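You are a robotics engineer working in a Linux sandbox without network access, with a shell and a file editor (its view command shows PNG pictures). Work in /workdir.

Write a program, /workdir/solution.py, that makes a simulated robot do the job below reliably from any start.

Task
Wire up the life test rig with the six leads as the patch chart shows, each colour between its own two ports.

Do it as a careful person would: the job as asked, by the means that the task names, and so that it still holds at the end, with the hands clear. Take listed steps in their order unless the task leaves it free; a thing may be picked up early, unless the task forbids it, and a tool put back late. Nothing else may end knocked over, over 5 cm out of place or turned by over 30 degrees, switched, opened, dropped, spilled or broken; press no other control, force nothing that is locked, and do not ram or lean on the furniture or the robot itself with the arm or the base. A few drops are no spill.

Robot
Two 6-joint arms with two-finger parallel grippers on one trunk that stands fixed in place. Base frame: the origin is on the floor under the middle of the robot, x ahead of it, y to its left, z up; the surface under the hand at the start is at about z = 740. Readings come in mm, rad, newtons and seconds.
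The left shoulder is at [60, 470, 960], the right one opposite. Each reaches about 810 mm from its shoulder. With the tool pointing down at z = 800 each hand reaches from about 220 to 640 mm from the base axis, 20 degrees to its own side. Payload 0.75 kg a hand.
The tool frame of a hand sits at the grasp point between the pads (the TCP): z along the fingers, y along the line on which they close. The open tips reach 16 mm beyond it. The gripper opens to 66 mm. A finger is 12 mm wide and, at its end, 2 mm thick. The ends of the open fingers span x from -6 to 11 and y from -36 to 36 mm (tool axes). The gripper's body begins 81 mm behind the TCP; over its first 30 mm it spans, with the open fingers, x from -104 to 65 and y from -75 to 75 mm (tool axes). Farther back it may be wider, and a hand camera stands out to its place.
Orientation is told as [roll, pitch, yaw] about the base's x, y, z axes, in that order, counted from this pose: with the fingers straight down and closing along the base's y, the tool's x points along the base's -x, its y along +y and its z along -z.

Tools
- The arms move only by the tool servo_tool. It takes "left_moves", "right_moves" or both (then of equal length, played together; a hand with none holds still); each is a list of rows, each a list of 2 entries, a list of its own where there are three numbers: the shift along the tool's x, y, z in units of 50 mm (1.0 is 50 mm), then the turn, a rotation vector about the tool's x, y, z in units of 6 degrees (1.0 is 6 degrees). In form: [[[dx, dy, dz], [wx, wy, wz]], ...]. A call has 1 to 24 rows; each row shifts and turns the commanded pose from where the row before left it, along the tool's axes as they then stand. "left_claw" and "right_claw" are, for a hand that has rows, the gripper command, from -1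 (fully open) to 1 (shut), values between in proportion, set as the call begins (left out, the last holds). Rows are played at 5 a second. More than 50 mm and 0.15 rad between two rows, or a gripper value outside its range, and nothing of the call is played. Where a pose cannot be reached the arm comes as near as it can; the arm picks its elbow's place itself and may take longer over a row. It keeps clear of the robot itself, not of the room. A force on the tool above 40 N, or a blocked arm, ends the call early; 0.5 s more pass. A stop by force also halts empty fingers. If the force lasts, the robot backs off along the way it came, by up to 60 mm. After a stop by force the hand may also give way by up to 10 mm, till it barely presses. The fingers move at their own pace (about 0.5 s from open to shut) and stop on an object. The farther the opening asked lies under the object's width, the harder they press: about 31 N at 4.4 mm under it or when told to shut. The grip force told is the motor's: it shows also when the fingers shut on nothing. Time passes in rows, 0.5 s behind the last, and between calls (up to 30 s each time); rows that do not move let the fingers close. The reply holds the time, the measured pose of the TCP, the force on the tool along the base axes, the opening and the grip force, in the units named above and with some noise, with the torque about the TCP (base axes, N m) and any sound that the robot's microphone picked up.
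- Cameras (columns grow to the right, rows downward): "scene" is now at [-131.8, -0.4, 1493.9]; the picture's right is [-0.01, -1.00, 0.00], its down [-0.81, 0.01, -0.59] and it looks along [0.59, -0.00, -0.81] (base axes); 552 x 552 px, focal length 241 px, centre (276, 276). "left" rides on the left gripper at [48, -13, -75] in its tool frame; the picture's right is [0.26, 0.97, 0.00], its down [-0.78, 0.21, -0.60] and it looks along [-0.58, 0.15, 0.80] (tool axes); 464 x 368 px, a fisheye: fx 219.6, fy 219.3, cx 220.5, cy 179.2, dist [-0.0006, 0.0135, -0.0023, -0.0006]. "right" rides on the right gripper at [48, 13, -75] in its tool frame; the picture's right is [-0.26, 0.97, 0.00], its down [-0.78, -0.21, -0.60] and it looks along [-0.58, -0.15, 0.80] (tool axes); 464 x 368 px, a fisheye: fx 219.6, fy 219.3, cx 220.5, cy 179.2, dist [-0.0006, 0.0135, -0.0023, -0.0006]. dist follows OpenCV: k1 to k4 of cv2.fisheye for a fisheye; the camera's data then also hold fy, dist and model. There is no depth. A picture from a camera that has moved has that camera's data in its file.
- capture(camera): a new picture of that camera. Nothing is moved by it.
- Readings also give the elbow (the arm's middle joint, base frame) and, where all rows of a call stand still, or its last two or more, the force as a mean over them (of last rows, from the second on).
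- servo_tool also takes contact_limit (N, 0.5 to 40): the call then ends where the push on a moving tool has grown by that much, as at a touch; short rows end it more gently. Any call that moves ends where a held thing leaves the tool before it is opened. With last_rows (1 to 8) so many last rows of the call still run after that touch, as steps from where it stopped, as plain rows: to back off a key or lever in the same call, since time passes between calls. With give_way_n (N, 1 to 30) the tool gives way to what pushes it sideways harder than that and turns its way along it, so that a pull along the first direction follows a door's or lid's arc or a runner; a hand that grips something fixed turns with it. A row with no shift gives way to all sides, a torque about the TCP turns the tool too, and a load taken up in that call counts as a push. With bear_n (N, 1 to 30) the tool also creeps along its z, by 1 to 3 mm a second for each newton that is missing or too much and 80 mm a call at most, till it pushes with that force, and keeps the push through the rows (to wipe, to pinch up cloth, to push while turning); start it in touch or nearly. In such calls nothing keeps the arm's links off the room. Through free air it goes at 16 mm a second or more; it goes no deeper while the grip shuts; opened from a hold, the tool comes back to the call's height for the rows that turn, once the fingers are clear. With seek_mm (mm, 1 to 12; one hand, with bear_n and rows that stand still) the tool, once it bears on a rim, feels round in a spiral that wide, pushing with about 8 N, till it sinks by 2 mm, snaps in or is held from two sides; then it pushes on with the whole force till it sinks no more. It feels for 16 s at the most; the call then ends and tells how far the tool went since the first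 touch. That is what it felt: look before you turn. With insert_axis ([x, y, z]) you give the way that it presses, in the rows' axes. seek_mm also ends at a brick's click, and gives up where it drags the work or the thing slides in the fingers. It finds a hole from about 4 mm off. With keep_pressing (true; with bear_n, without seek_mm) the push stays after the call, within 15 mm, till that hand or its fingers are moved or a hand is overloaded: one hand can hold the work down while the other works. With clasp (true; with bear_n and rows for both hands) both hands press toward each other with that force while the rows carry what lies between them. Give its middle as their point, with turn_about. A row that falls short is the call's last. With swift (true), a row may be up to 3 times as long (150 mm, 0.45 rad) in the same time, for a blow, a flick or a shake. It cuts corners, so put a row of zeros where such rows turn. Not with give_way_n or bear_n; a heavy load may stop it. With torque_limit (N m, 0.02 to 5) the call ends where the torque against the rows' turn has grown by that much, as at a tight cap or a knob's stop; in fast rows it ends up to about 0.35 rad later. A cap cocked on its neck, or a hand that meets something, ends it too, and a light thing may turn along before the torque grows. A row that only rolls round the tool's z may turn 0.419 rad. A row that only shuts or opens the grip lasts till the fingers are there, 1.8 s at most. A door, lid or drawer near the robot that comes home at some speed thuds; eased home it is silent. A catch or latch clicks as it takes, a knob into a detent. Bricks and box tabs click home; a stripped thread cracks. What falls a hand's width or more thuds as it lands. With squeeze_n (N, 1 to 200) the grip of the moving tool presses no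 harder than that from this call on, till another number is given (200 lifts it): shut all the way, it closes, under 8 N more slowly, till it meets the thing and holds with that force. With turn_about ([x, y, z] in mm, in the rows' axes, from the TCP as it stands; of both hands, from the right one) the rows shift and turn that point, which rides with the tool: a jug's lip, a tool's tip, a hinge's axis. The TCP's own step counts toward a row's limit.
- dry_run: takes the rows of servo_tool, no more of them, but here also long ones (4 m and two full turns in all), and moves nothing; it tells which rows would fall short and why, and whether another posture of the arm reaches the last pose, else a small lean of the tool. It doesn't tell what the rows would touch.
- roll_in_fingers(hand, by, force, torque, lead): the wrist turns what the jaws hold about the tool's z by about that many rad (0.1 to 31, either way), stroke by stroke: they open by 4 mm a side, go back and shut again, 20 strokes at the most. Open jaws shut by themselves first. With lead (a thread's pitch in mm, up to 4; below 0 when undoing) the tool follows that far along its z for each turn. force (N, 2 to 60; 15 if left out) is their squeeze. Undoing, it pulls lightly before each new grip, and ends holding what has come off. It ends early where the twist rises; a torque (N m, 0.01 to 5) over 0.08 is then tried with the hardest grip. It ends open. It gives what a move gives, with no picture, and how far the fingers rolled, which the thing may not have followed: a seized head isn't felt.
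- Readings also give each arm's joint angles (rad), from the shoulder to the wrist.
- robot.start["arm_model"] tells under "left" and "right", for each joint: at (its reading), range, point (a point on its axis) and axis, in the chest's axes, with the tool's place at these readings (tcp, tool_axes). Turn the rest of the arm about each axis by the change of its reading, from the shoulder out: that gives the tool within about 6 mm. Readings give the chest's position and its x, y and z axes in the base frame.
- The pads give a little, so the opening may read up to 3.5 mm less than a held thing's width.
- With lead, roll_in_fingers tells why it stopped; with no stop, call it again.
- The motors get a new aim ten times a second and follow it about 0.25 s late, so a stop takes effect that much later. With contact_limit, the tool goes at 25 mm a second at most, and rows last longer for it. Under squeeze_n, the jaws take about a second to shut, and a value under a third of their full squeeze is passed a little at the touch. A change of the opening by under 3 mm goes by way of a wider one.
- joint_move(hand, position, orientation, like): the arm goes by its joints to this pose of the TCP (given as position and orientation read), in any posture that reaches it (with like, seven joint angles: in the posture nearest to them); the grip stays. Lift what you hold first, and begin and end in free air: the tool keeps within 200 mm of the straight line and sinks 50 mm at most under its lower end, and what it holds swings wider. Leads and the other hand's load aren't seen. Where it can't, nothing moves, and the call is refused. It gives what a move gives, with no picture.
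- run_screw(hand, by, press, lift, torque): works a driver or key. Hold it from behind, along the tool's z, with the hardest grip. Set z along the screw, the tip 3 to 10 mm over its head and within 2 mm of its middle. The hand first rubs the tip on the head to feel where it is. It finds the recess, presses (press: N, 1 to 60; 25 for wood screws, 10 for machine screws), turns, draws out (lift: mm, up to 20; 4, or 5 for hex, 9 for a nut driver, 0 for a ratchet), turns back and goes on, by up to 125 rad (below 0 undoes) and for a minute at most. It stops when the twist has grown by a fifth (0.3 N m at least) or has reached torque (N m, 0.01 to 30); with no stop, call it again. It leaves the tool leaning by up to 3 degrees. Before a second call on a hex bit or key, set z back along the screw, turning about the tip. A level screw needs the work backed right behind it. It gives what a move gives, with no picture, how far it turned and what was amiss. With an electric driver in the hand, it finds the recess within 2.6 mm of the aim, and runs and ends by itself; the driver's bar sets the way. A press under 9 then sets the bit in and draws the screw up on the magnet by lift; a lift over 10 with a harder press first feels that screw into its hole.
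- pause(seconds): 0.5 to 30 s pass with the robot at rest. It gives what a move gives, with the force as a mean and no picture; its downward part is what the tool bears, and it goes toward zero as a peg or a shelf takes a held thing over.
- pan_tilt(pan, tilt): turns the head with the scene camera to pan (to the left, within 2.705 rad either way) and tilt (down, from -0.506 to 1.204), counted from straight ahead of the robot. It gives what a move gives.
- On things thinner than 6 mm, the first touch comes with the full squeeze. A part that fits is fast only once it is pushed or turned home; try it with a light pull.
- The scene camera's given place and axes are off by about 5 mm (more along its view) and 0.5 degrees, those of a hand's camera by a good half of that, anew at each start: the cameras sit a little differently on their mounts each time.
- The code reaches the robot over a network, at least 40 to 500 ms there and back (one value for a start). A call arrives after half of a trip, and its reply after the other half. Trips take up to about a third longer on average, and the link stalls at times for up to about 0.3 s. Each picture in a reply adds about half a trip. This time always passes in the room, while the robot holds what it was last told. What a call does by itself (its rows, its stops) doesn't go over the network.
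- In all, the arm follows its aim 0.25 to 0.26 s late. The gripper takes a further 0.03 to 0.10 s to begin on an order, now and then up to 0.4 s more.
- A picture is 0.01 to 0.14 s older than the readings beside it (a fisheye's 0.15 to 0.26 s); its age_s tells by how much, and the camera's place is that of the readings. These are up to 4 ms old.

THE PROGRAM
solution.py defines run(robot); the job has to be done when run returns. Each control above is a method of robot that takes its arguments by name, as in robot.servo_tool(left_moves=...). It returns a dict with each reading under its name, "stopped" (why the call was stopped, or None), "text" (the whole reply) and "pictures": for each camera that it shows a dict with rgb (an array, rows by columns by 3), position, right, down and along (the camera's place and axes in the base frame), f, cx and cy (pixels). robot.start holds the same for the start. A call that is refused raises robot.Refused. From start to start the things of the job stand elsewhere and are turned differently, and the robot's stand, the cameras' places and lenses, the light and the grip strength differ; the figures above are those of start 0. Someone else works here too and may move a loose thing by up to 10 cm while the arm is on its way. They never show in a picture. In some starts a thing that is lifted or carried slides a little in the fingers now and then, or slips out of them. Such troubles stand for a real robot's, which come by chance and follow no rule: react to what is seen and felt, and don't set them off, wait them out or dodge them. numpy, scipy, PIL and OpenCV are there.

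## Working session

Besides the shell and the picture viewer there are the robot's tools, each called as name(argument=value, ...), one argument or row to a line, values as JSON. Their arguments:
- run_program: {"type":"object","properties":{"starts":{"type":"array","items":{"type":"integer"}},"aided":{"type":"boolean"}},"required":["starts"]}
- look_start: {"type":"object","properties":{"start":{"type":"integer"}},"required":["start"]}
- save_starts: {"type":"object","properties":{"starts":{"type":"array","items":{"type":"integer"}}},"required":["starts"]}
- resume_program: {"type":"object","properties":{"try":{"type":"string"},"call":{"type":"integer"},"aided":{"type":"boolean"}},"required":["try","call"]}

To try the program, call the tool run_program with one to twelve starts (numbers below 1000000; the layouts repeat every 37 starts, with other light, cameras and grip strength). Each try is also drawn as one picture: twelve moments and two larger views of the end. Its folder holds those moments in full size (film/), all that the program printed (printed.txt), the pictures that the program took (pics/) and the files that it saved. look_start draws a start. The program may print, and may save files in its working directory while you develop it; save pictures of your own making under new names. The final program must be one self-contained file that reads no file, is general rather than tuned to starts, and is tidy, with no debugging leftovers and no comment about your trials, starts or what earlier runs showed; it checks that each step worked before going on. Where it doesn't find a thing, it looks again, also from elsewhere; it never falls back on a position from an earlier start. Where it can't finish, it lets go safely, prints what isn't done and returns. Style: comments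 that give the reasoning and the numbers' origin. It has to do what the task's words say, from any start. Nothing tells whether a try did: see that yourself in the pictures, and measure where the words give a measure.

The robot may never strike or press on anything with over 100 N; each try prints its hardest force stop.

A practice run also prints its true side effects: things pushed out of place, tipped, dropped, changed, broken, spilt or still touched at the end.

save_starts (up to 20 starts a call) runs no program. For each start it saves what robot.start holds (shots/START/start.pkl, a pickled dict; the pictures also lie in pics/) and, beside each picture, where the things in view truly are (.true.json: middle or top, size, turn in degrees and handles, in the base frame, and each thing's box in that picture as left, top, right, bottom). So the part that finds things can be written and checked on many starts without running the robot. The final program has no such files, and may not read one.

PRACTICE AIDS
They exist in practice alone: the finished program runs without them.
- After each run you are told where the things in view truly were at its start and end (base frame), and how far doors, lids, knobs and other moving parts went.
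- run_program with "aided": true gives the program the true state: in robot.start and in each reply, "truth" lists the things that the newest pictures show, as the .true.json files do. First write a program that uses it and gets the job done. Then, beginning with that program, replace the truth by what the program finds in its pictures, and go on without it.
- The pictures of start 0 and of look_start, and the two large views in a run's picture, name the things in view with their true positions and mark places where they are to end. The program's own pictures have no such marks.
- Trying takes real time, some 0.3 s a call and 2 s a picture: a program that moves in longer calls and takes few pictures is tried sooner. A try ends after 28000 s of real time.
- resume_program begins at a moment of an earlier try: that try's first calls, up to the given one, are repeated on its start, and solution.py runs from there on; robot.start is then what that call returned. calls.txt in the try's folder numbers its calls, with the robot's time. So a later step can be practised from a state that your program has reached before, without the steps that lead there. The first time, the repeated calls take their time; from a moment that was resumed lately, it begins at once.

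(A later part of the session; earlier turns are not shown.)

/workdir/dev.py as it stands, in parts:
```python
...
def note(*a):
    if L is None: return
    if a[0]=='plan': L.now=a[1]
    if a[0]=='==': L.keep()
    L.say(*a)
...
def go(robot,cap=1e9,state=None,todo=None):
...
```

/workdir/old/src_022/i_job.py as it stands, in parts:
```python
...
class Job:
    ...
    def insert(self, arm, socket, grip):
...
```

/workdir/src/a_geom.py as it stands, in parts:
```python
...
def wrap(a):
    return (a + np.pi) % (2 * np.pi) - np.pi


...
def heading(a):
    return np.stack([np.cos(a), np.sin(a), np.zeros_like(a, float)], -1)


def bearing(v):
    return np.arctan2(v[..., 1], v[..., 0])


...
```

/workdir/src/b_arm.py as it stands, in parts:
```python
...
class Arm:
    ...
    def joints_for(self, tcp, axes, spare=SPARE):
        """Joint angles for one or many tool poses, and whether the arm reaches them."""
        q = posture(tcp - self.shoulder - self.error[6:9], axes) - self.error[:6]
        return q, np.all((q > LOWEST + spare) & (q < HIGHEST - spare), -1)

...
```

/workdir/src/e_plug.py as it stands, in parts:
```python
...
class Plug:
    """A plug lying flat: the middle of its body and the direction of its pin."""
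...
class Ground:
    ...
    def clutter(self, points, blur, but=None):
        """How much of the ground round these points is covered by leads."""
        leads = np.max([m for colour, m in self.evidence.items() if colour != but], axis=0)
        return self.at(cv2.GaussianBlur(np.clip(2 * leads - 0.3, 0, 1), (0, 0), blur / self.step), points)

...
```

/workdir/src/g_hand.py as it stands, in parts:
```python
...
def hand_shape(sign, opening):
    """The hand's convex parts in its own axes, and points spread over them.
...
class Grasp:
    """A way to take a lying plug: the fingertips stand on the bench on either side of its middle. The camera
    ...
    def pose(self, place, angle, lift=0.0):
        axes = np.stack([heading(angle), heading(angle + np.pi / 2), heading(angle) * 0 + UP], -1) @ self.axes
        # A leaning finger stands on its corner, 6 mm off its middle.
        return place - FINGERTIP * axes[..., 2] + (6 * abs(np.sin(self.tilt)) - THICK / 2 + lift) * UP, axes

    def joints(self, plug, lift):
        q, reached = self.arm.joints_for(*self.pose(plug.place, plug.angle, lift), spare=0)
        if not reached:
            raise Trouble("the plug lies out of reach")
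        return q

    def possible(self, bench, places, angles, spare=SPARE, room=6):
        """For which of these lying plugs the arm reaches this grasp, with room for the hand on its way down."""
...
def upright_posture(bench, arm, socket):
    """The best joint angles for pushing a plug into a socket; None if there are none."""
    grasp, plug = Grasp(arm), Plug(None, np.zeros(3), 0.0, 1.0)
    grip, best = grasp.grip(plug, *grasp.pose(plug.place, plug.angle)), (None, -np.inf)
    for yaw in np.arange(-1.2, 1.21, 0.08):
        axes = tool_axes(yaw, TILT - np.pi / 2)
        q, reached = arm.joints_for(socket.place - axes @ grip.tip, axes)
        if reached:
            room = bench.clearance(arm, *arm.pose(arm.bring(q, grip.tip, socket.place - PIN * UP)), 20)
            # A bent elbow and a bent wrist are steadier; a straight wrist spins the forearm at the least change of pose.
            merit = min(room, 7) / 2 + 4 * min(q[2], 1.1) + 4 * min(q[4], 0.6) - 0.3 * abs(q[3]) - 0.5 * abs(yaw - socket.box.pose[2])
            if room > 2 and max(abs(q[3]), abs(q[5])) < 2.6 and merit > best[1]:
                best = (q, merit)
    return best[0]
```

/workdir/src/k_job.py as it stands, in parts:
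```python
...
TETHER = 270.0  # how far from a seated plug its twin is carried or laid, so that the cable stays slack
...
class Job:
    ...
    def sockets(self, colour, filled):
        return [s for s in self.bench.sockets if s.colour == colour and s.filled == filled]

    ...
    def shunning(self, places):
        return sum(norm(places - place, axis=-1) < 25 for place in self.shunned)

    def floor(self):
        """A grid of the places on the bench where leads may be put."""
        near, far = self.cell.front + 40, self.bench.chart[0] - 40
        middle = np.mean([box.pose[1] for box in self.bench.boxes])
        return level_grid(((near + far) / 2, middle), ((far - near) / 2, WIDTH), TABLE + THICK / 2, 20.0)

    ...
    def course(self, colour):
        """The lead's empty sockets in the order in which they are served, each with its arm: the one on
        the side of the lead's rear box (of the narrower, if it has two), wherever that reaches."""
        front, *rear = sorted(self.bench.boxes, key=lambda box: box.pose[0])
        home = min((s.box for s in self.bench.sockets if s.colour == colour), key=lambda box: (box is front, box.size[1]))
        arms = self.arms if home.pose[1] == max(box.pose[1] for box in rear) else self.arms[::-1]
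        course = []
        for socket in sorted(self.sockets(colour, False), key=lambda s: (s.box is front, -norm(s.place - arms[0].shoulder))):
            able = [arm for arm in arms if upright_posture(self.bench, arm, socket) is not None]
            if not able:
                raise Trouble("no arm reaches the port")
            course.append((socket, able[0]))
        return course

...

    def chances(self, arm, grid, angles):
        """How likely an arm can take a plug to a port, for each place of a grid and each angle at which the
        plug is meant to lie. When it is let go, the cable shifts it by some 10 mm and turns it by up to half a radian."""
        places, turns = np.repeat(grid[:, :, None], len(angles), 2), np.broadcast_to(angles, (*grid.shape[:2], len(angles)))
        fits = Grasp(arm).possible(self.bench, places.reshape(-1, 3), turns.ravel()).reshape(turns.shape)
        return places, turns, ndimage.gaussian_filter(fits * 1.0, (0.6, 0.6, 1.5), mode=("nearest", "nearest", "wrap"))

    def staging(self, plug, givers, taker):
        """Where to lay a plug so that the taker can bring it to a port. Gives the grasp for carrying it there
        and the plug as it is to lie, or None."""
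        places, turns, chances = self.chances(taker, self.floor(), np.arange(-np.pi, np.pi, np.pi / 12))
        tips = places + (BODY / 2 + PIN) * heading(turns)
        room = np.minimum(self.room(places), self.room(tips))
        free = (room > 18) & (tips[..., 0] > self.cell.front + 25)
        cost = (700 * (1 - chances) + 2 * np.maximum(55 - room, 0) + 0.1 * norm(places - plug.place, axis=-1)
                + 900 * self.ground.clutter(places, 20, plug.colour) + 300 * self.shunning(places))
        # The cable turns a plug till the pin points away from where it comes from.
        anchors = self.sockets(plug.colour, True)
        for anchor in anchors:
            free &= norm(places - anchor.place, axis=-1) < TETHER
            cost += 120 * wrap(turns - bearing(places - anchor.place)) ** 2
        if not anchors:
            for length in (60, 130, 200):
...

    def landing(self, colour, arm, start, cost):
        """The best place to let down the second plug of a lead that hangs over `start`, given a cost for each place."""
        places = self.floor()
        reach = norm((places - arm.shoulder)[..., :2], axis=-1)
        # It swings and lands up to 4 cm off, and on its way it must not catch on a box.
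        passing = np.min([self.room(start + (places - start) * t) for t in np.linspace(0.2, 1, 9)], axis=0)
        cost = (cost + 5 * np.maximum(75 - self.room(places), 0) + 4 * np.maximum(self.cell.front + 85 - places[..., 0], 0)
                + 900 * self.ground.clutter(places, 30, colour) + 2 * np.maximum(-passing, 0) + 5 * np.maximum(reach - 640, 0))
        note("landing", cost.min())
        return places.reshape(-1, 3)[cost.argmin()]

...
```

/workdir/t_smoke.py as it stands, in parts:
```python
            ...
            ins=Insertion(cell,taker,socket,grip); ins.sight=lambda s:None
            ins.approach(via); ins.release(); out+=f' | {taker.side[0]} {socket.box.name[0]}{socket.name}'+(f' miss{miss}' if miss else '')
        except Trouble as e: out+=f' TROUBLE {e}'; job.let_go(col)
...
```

View /workdir/v/a.png

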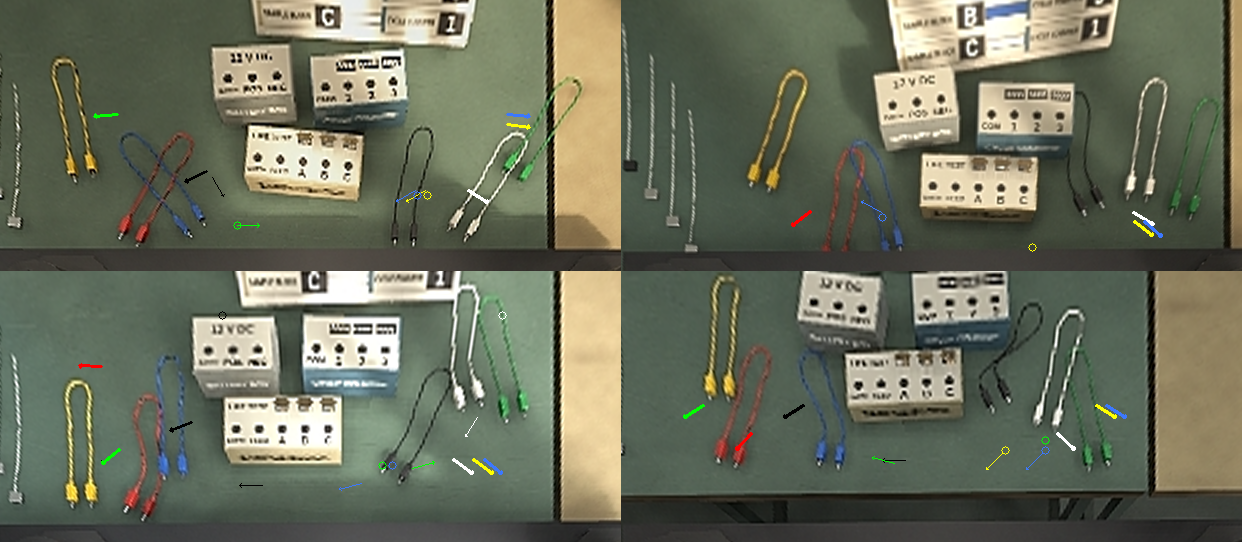

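```bash
cd /workdir; python - <<'E'
def sub(f,a,b):
    s=open(f).read(); assert s.count(a)==1,(f,a,s.count(a)); open(f,'w').write(s.replace(a,b))
f='src/k_job.py'
sub(f,"(s.box is front, -norm(s.place - arms[0].shoulder))","(s.box is front, norm(s.place - arms[0].shoulder))")
s=open(f).read()
a=s.index("    def chances(self"); b=s.index("    def landing(self")
s=s[:a]+'''    def poses(self):
        """All ways for a plug to lie on the bench: a grid of places and angles."""
        grid, angles = self.floor(), np.arange(-np.pi, np.pi, np.pi / 12)
        return np.repeat(grid[:, :, None], len(angles), 2), np.broadcast_to(angles, (*grid.shape[:2], len(angles)))

    def chances(self, grasps, places, turns, wanted):
        """How likely one of these grasps will take a plug that is meant to lie so, for the `wanted` ones. When
        a plug is let go, the cable shifts it by some 10 mm and turns it by up to half a radian."""
        fits, wanted = np.zeros(turns.shape, bool), ndimage.maximum_filter(wanted, (3, 3, 7), mode=("nearest", "nearest", "wrap"))
        for grasp in grasps:
            untried = wanted & ~fits
            fits[untried] = grasp.possible(self.bench, places[untried], turns[untried])
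        return ndimage.gaussian_filter(fits * 1.0, (0.6, 0.6, 1.5), mode=("nearest", "nearest", "wrap"))

    def staging(self, plug, givers, taker):
        """Where to lay a plug so that the taker can bring it to a port, or at least can lift it if it could not
        so far. Gives the grasp for carrying it there and the plug as it is to lie, or None."""
        places, turns = self.poses()
        tips = places + (BODY / 2 + PIN) * heading(turns)
        room = np.minimum(self.room(places), self.room(tips))
        free = (room > 18) & (tips[..., 0] > self.cell.front + 25)
        free &= np.any([norm(places - arm.shoulder, axis=-1) < 750 for arm in {grasp.arm for grasp in givers}], axis=0)
        cost = (2 * np.maximum(55 - room, 0) + 0.1 * norm(places - plug.place, axis=-1)
                + 900 * self.ground.clutter(places, 20, plug.colour) + 300 * self.shunning(places))
        # The cable turns a plug till the pin points away from where it comes from.
        anchors = self.sockets(plug.colour, True)
        for anchor in anchors:
            free &= norm(places - anchor.place, axis=-1) < TETHER + 25
            cost += 120 * wrap(turns - bearing(places - anchor.place)) ** 2
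        for length in () if anchors else (60, 130, 200):
            behind = places - length * heading(turns)
            cost += 50 * (self.room(behind) < 5) + 50 * (behind[..., 0] < self.cell.front + 10)
        chances = self.chances([Grasp(taker)], places, turns, free)
        if all(grasp.arm is not taker for grasp in givers):
            chances = np.maximum(chances, 0.65 * self.chances([Grasp(taker, turn, 0.0) for turn in (0, np.pi)], places, turns, free))
        free &= chances > 0.05
        places, turns, cost = places[free], turns[free], (cost + 700 * (1 - chances))[free]
        least, best = np.inf, None
        for k, grasp in enumerate(givers):
            q, reached = grasp.arm.joints_for(*grasp.pose(places, turns))
            if anchors:
                # Spinning the wrist twists the cable.
                total = cost + 6 * (q[:, 5] - (grasp.arm.q if self.cell.held else grasp.joints(plug, 0))[5]) ** 2
            else:
                # The other plug is let down first, behind this one.
                total = cost + np.maximum(norm(places - 200 * heading(turns) - grasp.arm.shoulder, axis=1) - 680, 0)
            total = np.where(reached, total + 3 * k, np.inf)
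            worth = np.argsort(total)[:min(600, np.sum(total < least))]
            fits = worth[grasp.possible(self.bench, places[worth], turns[worth], room=8)]
            if len(fits):
                least, best = total[fits[0]], (grasp, Plug(plug.colour, places[fits[0]], turns[fits[0]], 1.0))
        note("staging", least)
        return best

'''+s[b:]
s=s.replace('''        places, turns, chances = self.chances(taker, self.floor(), np.arange(-np.pi, np.pi, np.pi / 12))
        out = (places[:, :, 0] - socket.place) * [1, 1, 0]
        angle = np.abs(wrap(turns - bearing(out)[..., None])).argmin(-1)
        cost = 700 * (1 - np.take_along_axis(chances, angle[..., None], -1)[..., 0])
''','''        places, turns = self.poses()
        out = (places[:, :, 0] - socket.place) * [1, 1, 0]
        outward = np.abs(wrap(turns - bearing(out)[..., None])) <= np.pi / 24
        cost = 700 * (1 - (self.chances([Grasp(taker)], places, turns, outward) * outward).max(-1))
''')
s=s.replace("cost = (cost + 5 * np.maximum(75 - self.room(places), 0)","cost = (cost + 0.15 * np.maximum(85 - self.room(places), 0) ** 2")
open(f,'w').write(s)
f='src/g_hand.py'
sub(f,'''            if room > 2 and max(abs(q[3])''','''            # The cables rise straight out of the plugs that are in, and should not be pressed.
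            for stub in ((s.place + np.outer((60, 80, 100), UP) - arm.pose(q)[0]) @ axes for s in bench.sockets if s.filled):
                merit -= max(25 - min(part.gap(stub).min() for part in hand_shape(arm.sign, 20)[0]), 0) / 25
            if room > 2 and max(abs(q[3])''')
sub('t_smoke.py',"out+=f' | {taker.side[0]} {socket.box.name[0]}{socket.name}'","out+=f' | {taker.side[0]} {socket.box.name[0]}{socket.name} yaw {bearing(taker.pose(ins.posture)[1][:,2]):.2f}'")
E
python t_smoke.py 1,7,9,12 & python t_smoke.py 2,3,6,11 > /tmp/o2; wait; cat /tmp/o2
```

```text
1 black | r t3 0.2 lay (269 -14.3) 1.6 | l t0 0.2 lay (349 266) -1.8 land (469 426) d312 | l bNEG yaw 0.08 | l cCOM yaw 0.08 cpu 7.9 sim 72
1 white land (329 -274) d311 | r c1 yaw 0.08 | r sC yaw -0.08 cpu 2.7 sim 35
1 yellow | l t3 0.6 lay (309 -134) 2.1 land (469 -354) d299 | r c2 yaw 0.16 | r sA yaw 0.08 cpu 6.2 sim 75
1 blue | l t0 -0.4 lay (329 -134) 2.1 land (309 -334) d308 | r c3 yaw 0.00 | r sB yaw -0.08 cpu 4.5 sim 63
1 red land (489 446) d284 | l bPOS yaw 0.00 | l sFEED yaw -0.08 cpu 3.0 sim 35
1 green | r t0 0.6 lay (269 186) 1.6 land (489 466) d258 | l bEARTH yaw 0.08 | l sEARTH yaw -0.08 cpu 8.1 sim 63
7 black | r t0 0.2 lay (244 37.2) -3.1 | l t0 0.2 lay (284 317) -3.1 land (304 297) d311 | l bNEG yaw 0.16 | l cCOM yaw -0.16 cpu 7.1 sim 66
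7 white land (284 -363) d309 | r c1 yaw 0.00 | r sC yaw -0.08 cpu 2.5 sim 34
7 yellow | l t0 0.2 lay (304 177) 1.0 land (504 -443) d308 | r c2 yaw 1.20 | r sA yaw -0.08 cpu 6.0 sim 69
7 blue | l t0 0.2 lay (304 177) 1.0 land (564 -443) d287 | r c3 yaw 1.20 | r sB yaw -0.08 cpu 6.9 sim 70
7 red land (284 317) d300 | l bPOS yaw 0.00 | l sFEED yaw -0.08 cpu 3.8 sim 42
7 green | r t0 0.2 lay (244 37.2) -3.1 | l t0 0.2 lay (304 317) -2.6 land (284 357) d293 | l bEARTH yaw 0.00 | l sEARTH yaw -0.08 cpu 10.3 sim 72
9 black | l t3 -0.6 lay (290 276) -2.1 land (430 456) d315 | l bNEG yaw 0.00 | l cCOM yaw 0.00 cpu 3.1 sim 58
9 white | r t0 0.2 lay (430 -244) 2.1 land (330 -244) d306 | r c1 yaw 0.08 | r sC yaw 0.00 cpu 3.2 sim 49
9 yellow | l t0 0.2 lay (290 -24.0) 1.8 land (330 -284) d303 | r c2 yaw 0.00 | r sA yaw 0.32 cpu 3.7 sim 61
9 blue | l t0 0.2 lay (290 -24.0) 1.8 land (330 -324) d300 | r c3 yaw 0.00 | r sB yaw 0.08 cpu 3.3 sim 60
9 red land (530 496) d299 | l bPOS yaw 0.08 | l sFEED yaw 0.00 cpu 2.3 sim 37
9 green | r t0 0.2 lay (290 -44.0) 1.8 | l t0 -0.2 lay (290 276) -2.1 land (550 516) d276 | l bEARTH yaw 0.16 | l sEARTH yaw 0.00 cpu 6.2 sim 81
12 black | r t0 0.6 lay (340 152) 1.3 land (380 392) d295 | l bNEG yaw 0.08 | l cCOM yaw -0.08 cpu 2.6 sim 66
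12 white land (420 -228) d305 | r c1 yaw 0.32 | r sC yaw 0.08 cpu 1.2 sim 34
12 yellow | l t0 0.6 lay (340 -148) -1.6 land (360 -188) d291 | r c2 yaw 1.20 | r sA yaw 0.48 cpu 2.6 sim 60
12 blue | l t0 0.6 lay (340 -148) -1.6 land (440 -308) d293 | r c3 yaw 0.08 | r sB yaw 0.32 cpu 2.9 sim 59
12 red land (380 412) d283 | l bPOS yaw -1.04 | l sFEED yaw 0.00 cpu 2.1 sim 33
12 green | r t0 0.6 lay (340 152) 1.3 land (360 372) d262 | l bEARTH yaw -0.96 | l sEARTH yaw 0.00 cpu 4.0 sim 62
2 black | r t3 -0.2 lay (258 -54) -3.1 | l t0 0.2 lay (438 306) -1.8 land (358 386) d313 | l bNEG yaw 0.08 | l cCOM yaw 0.00 cpu 7.8 sim 75
2 white land (318 -254) d304 | r c1 yaw 0.00 | r sC yaw -0.16 cpu 2.7 sim 35
2 yellow | l t0 0.4 lay (378 -114) -0.8 | r t0 0.2 lay (358 -214) 2.1 land (318 -294) d302 | r c2 yaw 0.16 | r sA yaw 0.16 cpu 7.1 sim 82
2 blue | l t3 -0.4 lay (378 -114) -0.8 | r t0 0.2 lay (358 -214) 2.1 land (318 -314) d284 | r c3 yaw 0.00 | r sB yaw -0.08 cpu 9.9 sim 80
2 red land (338 406) d300 | l bPOS yaw 0.00 | l sFEED yaw -0.16 cpu 4.4 sim 37
2 green | r t0 0.2 lay (258 -54) -3.1 | l t0 0.2 lay (438 306) -1.8 land (318 446) d307 | l bEARTH yaw 0.00 | l sEARTH yaw -0.16 cpu 11.4 sim 76
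3 black land (347 363) d311 | l bNEG yaw 0.08 | l cCOM yaw -0.08 cpu 2.5 sim 40
3 white | r t0 0.2 lay (427 -237) 2.1 land (387 -277) d307 | r c1 yaw 0.16 | r sC yaw 0.08 cpu 4.6 sim 49
3 yellow | l t0 -0.2 lay (287 -97) 2.4 land (327 -237) d292 | r c2 yaw 1.20 | r sA yaw 0.08 cpu 5.9 sim 57
3 blue | l t0 0.2 lay (287 22.7) -1.8 | r t0 0.2 lay (307 -177) 2.6 land (447 -357) d280 | r c3 yaw 0.00 | r sB yaw 0.08 cpu 8.1 sim 74
3 red land (367 423) d310 | l bPOS yaw 0.08 | l sFEED yaw 0.08 cpu 3.3 sim 36
3 green | r t0 0.2 lay (287 -37.3) 2.1 | l t0 -0.2 lay (367 283) -2.1 land (327 403) d290 | l bEARTH yaw -1.12 | l sEARTH yaw 0.08 cpu 7.4 sim 76
6 black | r t0 0.2 lay (302 -13.5) 1.3 | l t0 0.2 lay (302 346) -2.4 land (462 466) d317 | l bNEG yaw 0.08 | l cCOM yaw -0.08 cpu 3.7 sim 74
6 white | r t0 0.2 lay (442 -234) 2.1 land (402 -234) d309 | r c1 yaw 0.32 | r sC yaw 0.16 cpu 2.4 sim 48
6 yellow | l t0 0.6 lay (322 -154) -1.6 land (442 -294) d308 | r c2 yaw 0.24 | r sA yaw 0.56 cpu 3.0 sim 60
6 blue | l t0 0.6 lay (322 -154) -1.6 land (382 -294) d295 | r c3 yaw 0.00 | r sB yaw 0.32 cpu 3.3 sim 58
6 red land (402 466) d302 | l bPOS yaw -1.12 | l sFEED yaw 0.00 cpu 2.0 sim 34
6 green | r t0 0.2 lay (282 -33.5) 2.6 | l t0 -0.2 lay (302 346) -2.4 land (542 546) d291 | l bEARTH yaw -1.04 | l sEARTH yaw 0.08 cpu 6.4 sim 79
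11 black | r t0 0.2 lay (285 -32.6) 1.6 | l t3 0.2 lay (465 347) -1.8 land (405 427) d314 | l bNEG yaw 0.08 | l cCOM yaw 0.00 cpu 4.0 sim 83
11 white land (325 -273) d315 | r c1 yaw 0.00 | r sC yaw 0.00 cpu 1.6 sim 34
11 yellow | l t0 0.2 lay (345 -73) -1.3 | r t0 0.2 lay (425 -213) 2.1 land (385 -333) d304 | r c2 yaw 0.24 | r sA yaw 0.32 cpu 5.0 sim 78
11 blue | l t0 0.2 lay (345 -73) -1.3 | r t0 0.2 lay (425 -213) 2.1 land (325 -333) d294 | r c3 yaw 0.00 | r sB yaw 0.08 cpu 5.4 sim 77
11 red land (385 447) d297 | l bPOS yaw 0.00 | l sFEED yaw 0.00 cpu 3.2 sim 36
11 green | r t3 -0.2 lay (285 -32.6) 1.6 | l t3 0.2 lay (425 367) -2.1 land (465 507) d289 | l bEARTH yaw 0.00 | l sEARTH yaw 0.00 cpu 8.9 sim 96
```

```bash
cd /workdir; cat > solution.py <<'E'
import sys; sys.path.insert(0,'/workdir')
from dev import *
def run(robot): go(robot, cap=420)
E
```

```text
(no output)
```

run_program(
  starts=[1,7,9,12],
  aided=true,
)

```text
start 1: the program ran to its end; ended at 424 s after 227 calls; force stops 0; side effects: none; picture: runs/027_start1/film.png
truly, at the start (base frame, mm): red lead middle [366.0, 350.0, 743.0]; red plug middle [262.0, 426.0, 746.0], turned -114.0 degrees; red plug middle [246.0, 391.0, 746.0], turned -116.0 degrees; green lead middle [485.0, -427.0, 743.0]; green plug middle [390.0, -340.0, 747.0], turned -125.0 degrees; green plug middle [369.0, -372.0, 746.0], turned -124.0 degrees; black lead middle [375.0, -151.0, 743.0]; black plug middle [251.0, -111.0, 746.0], turned -91.0 degrees; black plug middle [250.0, -149.0, 746.0], turned -91.0 degrees; yellow lead middle [506.0, 536.0, 743.0]; yellow plug middle [378.0, 530.0, 746.0], turned -79.0 degrees; yellow plug middle [385.0, 493.0, 746.0], turned -79.0 degrees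; blue lead middle [375.0, 372.0, 744.0]; blue plug middle [263.0, 310.0, 747.0], turned -51.0 degrees; blue plug middle [288.0, 279.0, 746.0], turned -59.0 degrees; white lead middle [374.0, -316.0, 743.0]
truly, at the end (base frame, mm): red lead middle [367.0, 350.0, 743.0]; red plug middle [262.0, 426.0, 746.0], turned -114.0 degrees; red plug middle [246.0, 391.0, 746.0], turned -116.0 degrees; green lead middle [369.0, -240.0, 743.0]; green plug middle [268.0, -326.0, 746.0], turned -33.0 degrees; green plug middle [356.0, -377.0, 746.0], turned -21.0 degrees; black lead middle [560.0, 56.0, 814.0]; black plug middle [493.0, 24.0, 813.0], turned -178.0 degrees; black plug middle [514.0, 115.0, 813.0], turned -87.0 degrees; yellow lead middle [506.0, 536.0, 743.0]; yellow plug middle [378.0, 530.0, 746.0], turned -79.0 degrees; yellow plug middle [385.0, 493.0, 746.0], turned -79.0 degrees; blue lead middle [379.0, 370.0, 744.0]; blue plug middle [263.0, 310.0, 747.0], turned -50.0 degrees; blue plug middle [290.0, 281.0, 746.0], turned -56.0 degrees; white lead middle [440.0, -68.0, 814.0]
filled 4

start 7: the program ran to its end; ended at 420 s after 268 calls; force stops 1, the hardest at 40 N; side effects: lt yellow lead a is still touched; picture: runs/027_start7/film.png
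truly, at the start (base frame, mm): red lead middle [329.0, 236.0, 743.0]; red plug middle [208.0, 277.0, 746.0], turned -100.0 degrees; red plug middle [201.0, 239.0, 746.0], turned -99.0 degrees; green lead middle [428.0, -469.0, 743.0]; green plug middle [310.0, -418.0, 746.0], turned -105.0 degrees; green plug middle [300.0, -454.0, 746.0], turned -105.0 degrees; black lead middle [438.0, -228.0, 743.0]; black plug middle [307.0, -231.0, 746.0], turned -64.0 degrees; black plug middle [324.0, -265.0, 746.0], turned -64.0 degrees; yellow lead middle [486.0, 361.0, 743.0]; yellow plug middle [371.0, 417.0, 746.0], turned -108.0 degrees; yellow plug middle [359.0, 381.0, 746.0], turned -108.0 degrees; blue lead middle [350.0, 178.0, 744.0]; blue plug middle [219.0, 154.0, 746.0], turned -75.0 degrees; blue plug middle [239.0, 130.0, 746.0], turned -81.0 degrees; white lead middle [464.0, -370.0, 743.0]
truly, at the end (base frame, mm): red lead middle [329.0, 236.0, 743.0]; green lead middle [428.0, -469.0, 743.0]; green plug middle [310.0, -418.0, 746.0], turned -105.0 degrees; green plug middle [300.0, -454.0, 746.0], turned -105.0 degrees; black lead middle [507.0, 17.0, 825.0]; black plug middle [442.0, -52.0, 813.0], turned 79.0 degrees; black plug middle [471.0, 41.0, 815.0], turned -84.0 degrees; yellow lead middle [486.0, 361.0, 743.0]; yellow plug middle [371.0, 419.0, 748.0], turned -109.0 degrees; yellow plug middle [359.0, 381.0, 746.0], turned -108.0 degrees; blue lead middle [350.0, 178.0, 744.0]; blue plug middle [239.0, 130.0, 746.0], turned -81.0 degrees; white lead middle [389.0, -57.0, 859.0]; white plug middle [314.0, -113.0, 798.0], turned 87.0 degrees; white plug middle [441.0, -94.0, 813.0], turned -89.0 degrees; switch lead middle [368.0, 545.0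, 742.0]
filled 4

start 9: the program ran to its end; ended at 423 s after 230 calls; force stops 0; side effects: none; picture: runs/027_start9/film.png
truly, at the start (base frame, mm): red lead middle [378.0, 381.0, 743.0]; red plug middle [265.0, 417.0, 746.0], turned -117.0 degrees; red plug middle [248.0, 383.0, 746.0], turned -117.0 degrees; green lead middle [568.0, -310.0, 743.0]; green plug middle [440.0, -318.0, 746.0], turned -77.0 degrees; green plug middle [448.0, -356.0, 746.0], turned -77.0 degrees; black lead middle [437.0, -166.0, 743.0]; black plug middle [335.0, -92.0, 746.0], turned -123.0 degrees; black plug middle [314.0, -124.0, 746.0], turned -123.0 degrees; yellow lead middle [405.0, 520.0, 743.0]; yellow plug middle [277.0, 534.0, 746.0], turned -88.0 degrees; yellow plug middle [278.0, 496.0, 746.0], turned -88.0 degrees; blue lead middle [457.0, 338.0, 743.0]; blue plug middle [330.0, 352.0, 746.0], turned -88.0 degrees; blue plug middle [331.0, 314.0, 746.0], turned -88.0 degrees; white lead middle [589.0, -242.0, 743.0]
truly, at the end (base frame, mm): red lead middle [380.0, 377.0, 743.0]; red plug middle [267.0, 417.0, 746.0], turned -110.0 degrees; red plug middle [247.0, 383.0, 746.0], turned -117.0 degrees; green lead middle [567.0, -308.0, 743.0]; green plug middle [440.0, -319.0, 746.0], turned -77.0 degrees; green plug middle [447.0, -355.0, 746.0], turned -75.0 degrees; black lead middle [530.0, 58.0, 835.0]; black plug middle [509.0, 46.0, 813.0], turned 89.0 degrees; black plug middle [507.0, 153.0, 813.0], turned -180.0 degrees; yellow lead middle [405.0, 520.0, 743.0]; yellow plug middle [277.0, 534.0, 746.0], turned -88.0 degrees; yellow plug middle [278.0, 496.0, 746.0], turned -88.0 degrees; blue lead middle [456.0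, 330.0, 743.0]; blue plug middle [329.0, 351.0, 746.0], turned -96.0 degrees; blue plug middle [331.0, 314.0, 746.0], turned -88.0 degrees; white lead middle [464.0, 59.0, 860.0]
filled 4

start 12: the program ran to its end; ended at 421 s after 263 calls; force stops 0; side effects: lt white lead b is still touched; picture: runs/027_start12/film.png
truly, at the start (base frame, mm): red lead middle [480.0, 429.0, 743.0]; red plug middle [364.0, 483.0, 746.0], turned -106.0 degrees; red plug middle [353.0, 447.0, 746.0], turned -106.0 degrees; green lead middle [470.0, -242.0, 743.0]; green plug middle [342.0, -247.0, 746.0], turned -81.0 degrees; green plug middle [349.0, -285.0, 746.0], turned -78.0 degrees; black lead middle [571.0, -100.0, 743.0]; black plug middle [460.0, -49.0, 746.0], turned -63.0 degrees; black plug middle [477.0, -83.0, 746.0], turned -63.0 degrees; yellow lead middle [617.0, 478.0, 743.0]; yellow plug middle [491.0, 504.0, 746.0], turned -93.0 degrees; yellow plug middle [489.0, 466.0, 746.0], turned -93.0 degrees; blue lead middle [475.0, 280.0, 743.0]; blue plug middle [356.0, 282.0, 746.0], turned -100.0 degrees; blue plug middle [349.0, 245.0, 746.0], turned -100.0 degrees; white lead middle [544.0, -201.0, 744.0]
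truly, at the end (base frame, mm): red lead middle [479.0, 428.0, 743.0]; red plug middle [364.0, 483.0, 746.0], turned -107.0 degrees; red plug middle [352.0, 447.0, 746.0], turned -109.0 degrees; green lead middle [470.0, -243.0, 743.0]; green plug middle [342.0, -248.0, 746.0], turned -84.0 degrees; black lead middle [579.0, 112.0, 823.0]; black plug middle [592.0, 65.0, 813.0], turned 85.0 degrees; black plug middle [586.0, 184.0, 813.0], turned -86.0 degrees; yellow lead middle [614.0, 476.0, 743.0]; blue lead middle [475.0, 280.0, 743.0]; blue plug middle [356.0, 282.0, 746.0], turned -100.0 degrees; blue plug middle [349.0, 245.0, 746.0], turned -100.0 degrees; white lead middle [554.0, 0.0, 819.0]; white plug middle [464.0, 25.0, 798.0], turned 96.0 degrees; sample block middle [473.0, 111.0, 766.0], turned -88.0 degrees; cycle counter middle [608.0, 2.0, 770.0], turned -87.0 degrees
filled 4
```

```bash
cd /workdir && wc -l src/*.py && cat dev.py && cat rep.py
```

```text
  147 src/a_geom.py
  220 src/b_arm.py
  184 src/c_box.py
   40 src/d_survey.py
  121 src/e_plug.py
   95 src/f_chart.py
  144 src/g_hand.py
   34 src/h_held.py
  175 src/i_cell.py
  242 src/j_insert.py
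  379 src/k_job.py
 1781 total
import sys,time,pickle,glob,os,traceback
INK_SCALE=4
for f in sorted(glob.glob('/workdir/src/*.py')):
    exec(compile(open(f).read(),f,'exec'))
np.set_printoptions(precision=2,suppress=True,linewidth=250)
PN={'sample':['EARTH','FEED','A','B','C'],'battery':['EARTH','POS','NEG'],'counter':['COM','1','2','3']}
def mk(f='/workdir/tpl4.pkl'):
    T=pickle.load(open(f,'rb')); B=[]
    for n,o in T.items():
        b=Box(n,[o['D'],o['W'],o['H']],o['pitch'],o['row'],PN[n],o['ink']); b.pose=o['pose'].copy(); B.append(b)
    return B
def fmt(a):
    if isinstance(a,np.ndarray): return '('+' '.join(('%.0f' if abs(x)>=50 else '%.1f' if abs(x)>=3 else '%.2f')%x for x in a.ravel())+')'
    if isinstance(a,(list,tuple)): return '['+' '.join(map(fmt,a))+']'
    if isinstance(a,(float,np.floating)): return '%.2f'%a
    return str(a)
class Cap(BaseException): pass
L=None
def note(*a):
    if L is None: return
    if a[0]=='plan': L.now=a[1]
    if a[0]=='==': L.keep()
    L.say(*a)
def tag(t,grip=None):
    if L is not None: L.tag,L.grip=t,grip
class DevLink(Link):
    def __init__(s,robot,cap=1e9):
        super().__init__(robot); s.n=0; s.k=0; s.tag=''; s.grip=None; s.now=''; s.f=open('log.txt','w'); s.pf=open('pics.pkl','wb'); s.cell=None; s.cap=cap
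    def say(s,*a): print(*map(fmt,a),file=s.f,flush=True)
    def keep(s):
        c=s.cell
        st=dict(arms=[(a.error,a.lead,a.aim,a.shoulder) for a in c.arms],boxes=[b.pose for b in c.bench.boxes],chart=c.bench.chart,
                sockets=[(x.colour,x.filled) for x in c.bench.sockets],shift=c.head_shift,front=c.front,parked=[a in c.parked for a in c.arms])
        pickle.dump(st,open(f'state{s.n}.pkl','wb'))
    def call(s,name,**k):
        if s.readings['clock']>s.cap: raise Cap()
        r=super().call(name,**k); s.n+=1
        if 'left_position' in r:
            ex=[l[:150] for l in r['text'].split('\n') if l.startswith('heard') or 'out of reach' in l]
            if 'squeeze_n' in k: ex+=[r['left_grasp_force'],r['right_grasp_force']]
            for h in('left','right'):
                if h+'_moves' in k or k.get('hand')==h:
                    s.say(f"    #{s.n} [{r['clock']}] {h[0]} n={len(k.get(h+'_moves',[]))}",np.array(r[h+'_position']),'F',np.array(r[h+'_ft_force']).round(),'op',r[h+'_opening'],('STOP '+r['stopped'][:110]) if r['stopped'] else '',ex or '')
        if name=='capture':
            p=dict(r['pictures'][k['camera']]); p['tag']=s.tag; p['cam']=k['camera']; p['truth']=r.get('truth'); p['state']={a:b for a,b in s.readings.items() if a not in('pictures','truth','text','arm_model')}
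            c=s.cell; p['extra']=None
            if c:
                p['boxes']=[b.pose.copy() for b in c.bench.boxes]; p['chart']=c.bench.chart; p['filled']=[x.filled for x in c.bench.sockets]; p['job']=s.now
                if k['camera']=='scene': v=View(p).moved(c.head_shift)
                else:
                    a=c.arms[k['camera']=='right']; v=a.view(p); p['pose']=a.pose()
                    if s.grip: p['extra']=((s.now or 'red').split()[0],*a.pose(),s.grip.tip,s.grip.along)
                p['view']=(v.position,v.axes)
            p['rgb']=cv2.imencode('.png',p['rgb'])[1]; pickle.dump(p,s.pf); s.pf.flush()
            s.say(f'    #{s.n} pic',s.k,k['camera'],s.tag); s.k+=1; s.tag=''; s.grip=None
        return r
def restore(cell,state):
    st=pickle.load(open(state,'rb'))
    for a,x,p in zip(cell.arms,st['arms'],st['parked']):
        a.error,a.lead,a.aim,a.shoulder=x
        if p: cell.parked.add(a)
    for b,x in zip(cell.bench.boxes,st['boxes']): b.pose=x
    for b,x in zip(cell.bench.sockets,st['sockets']):
        b.colour,b.filled=x[:2]
    cell.bench.chart,cell.head_shift,cell.front=st['chart'],st['shift'],st['front']; cell.bench.rebuild()
def go(robot,cap=1e9,state=None,todo=None):
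    global L
    L=link=DevLink(robot,cap); t=time.process_time()
    if 'arm_model' not in link.readings: link.readings=dict(link.readings,arm_model=pickle.load(open('/workdir/shots/0/start.pkl','rb'))['arm_model'])
    cell=link.cell=Cell(link,mk())
    try:
        if state: restore(cell,state)
        else: cell.prepare()
        (todo or Job.work)(Job(cell))
    except Cap: link.say('CAP')
    except BaseException: link.say('CRASH',traceback.format_exc())
    n=sum(x.filled for x in cell.bench.sockets)
    link.say('END',n,'t',link.readings['clock'],'cpu',time.process_time()-t)
    print('filled',n)
import sys,glob,re
for d in sorted(glob.glob(f'/workdir/runs/{int(sys.argv[1]):03d}_*'),key=lambda s:int(s.split('start')[-1])):
    if len(sys.argv)>2 and d.split('start')[-1] not in sys.argv[2:]: continue
    out=d.split('start')[-1]+':'; n=''
    for l in open(d+'/log.txt'):
        w=l.split()
        if l.startswith('    #'): n=w[0]
        if l.startswith('plan'): out+=f' |{n} {w[1][:3]} {w[4][0]}{w[5][:3]} '+w[6][0].upper()+('' if l.strip().endswith('None') else 'stage')
        elif l.startswith('TROUBLE'): out+=f' !!{n} '+l[8:48].strip()+'!!'
        elif l.startswith(('CRASH','END','NOTE','CAP','SHAKE','AUDIT')) or re.match(r'\w*Error',l): out+=' '+l.strip()[:70]
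        elif l.startswith('PECK'): out+=f' ok({float(w[-1]):.0f})' if w[2]=='True' else f' x{float(w[3]):.0f}'
        elif 'swept' in l: out+=' sw'
        elif 'STOP' in l: out+=' STOP'+w[0]
    print(out)
```

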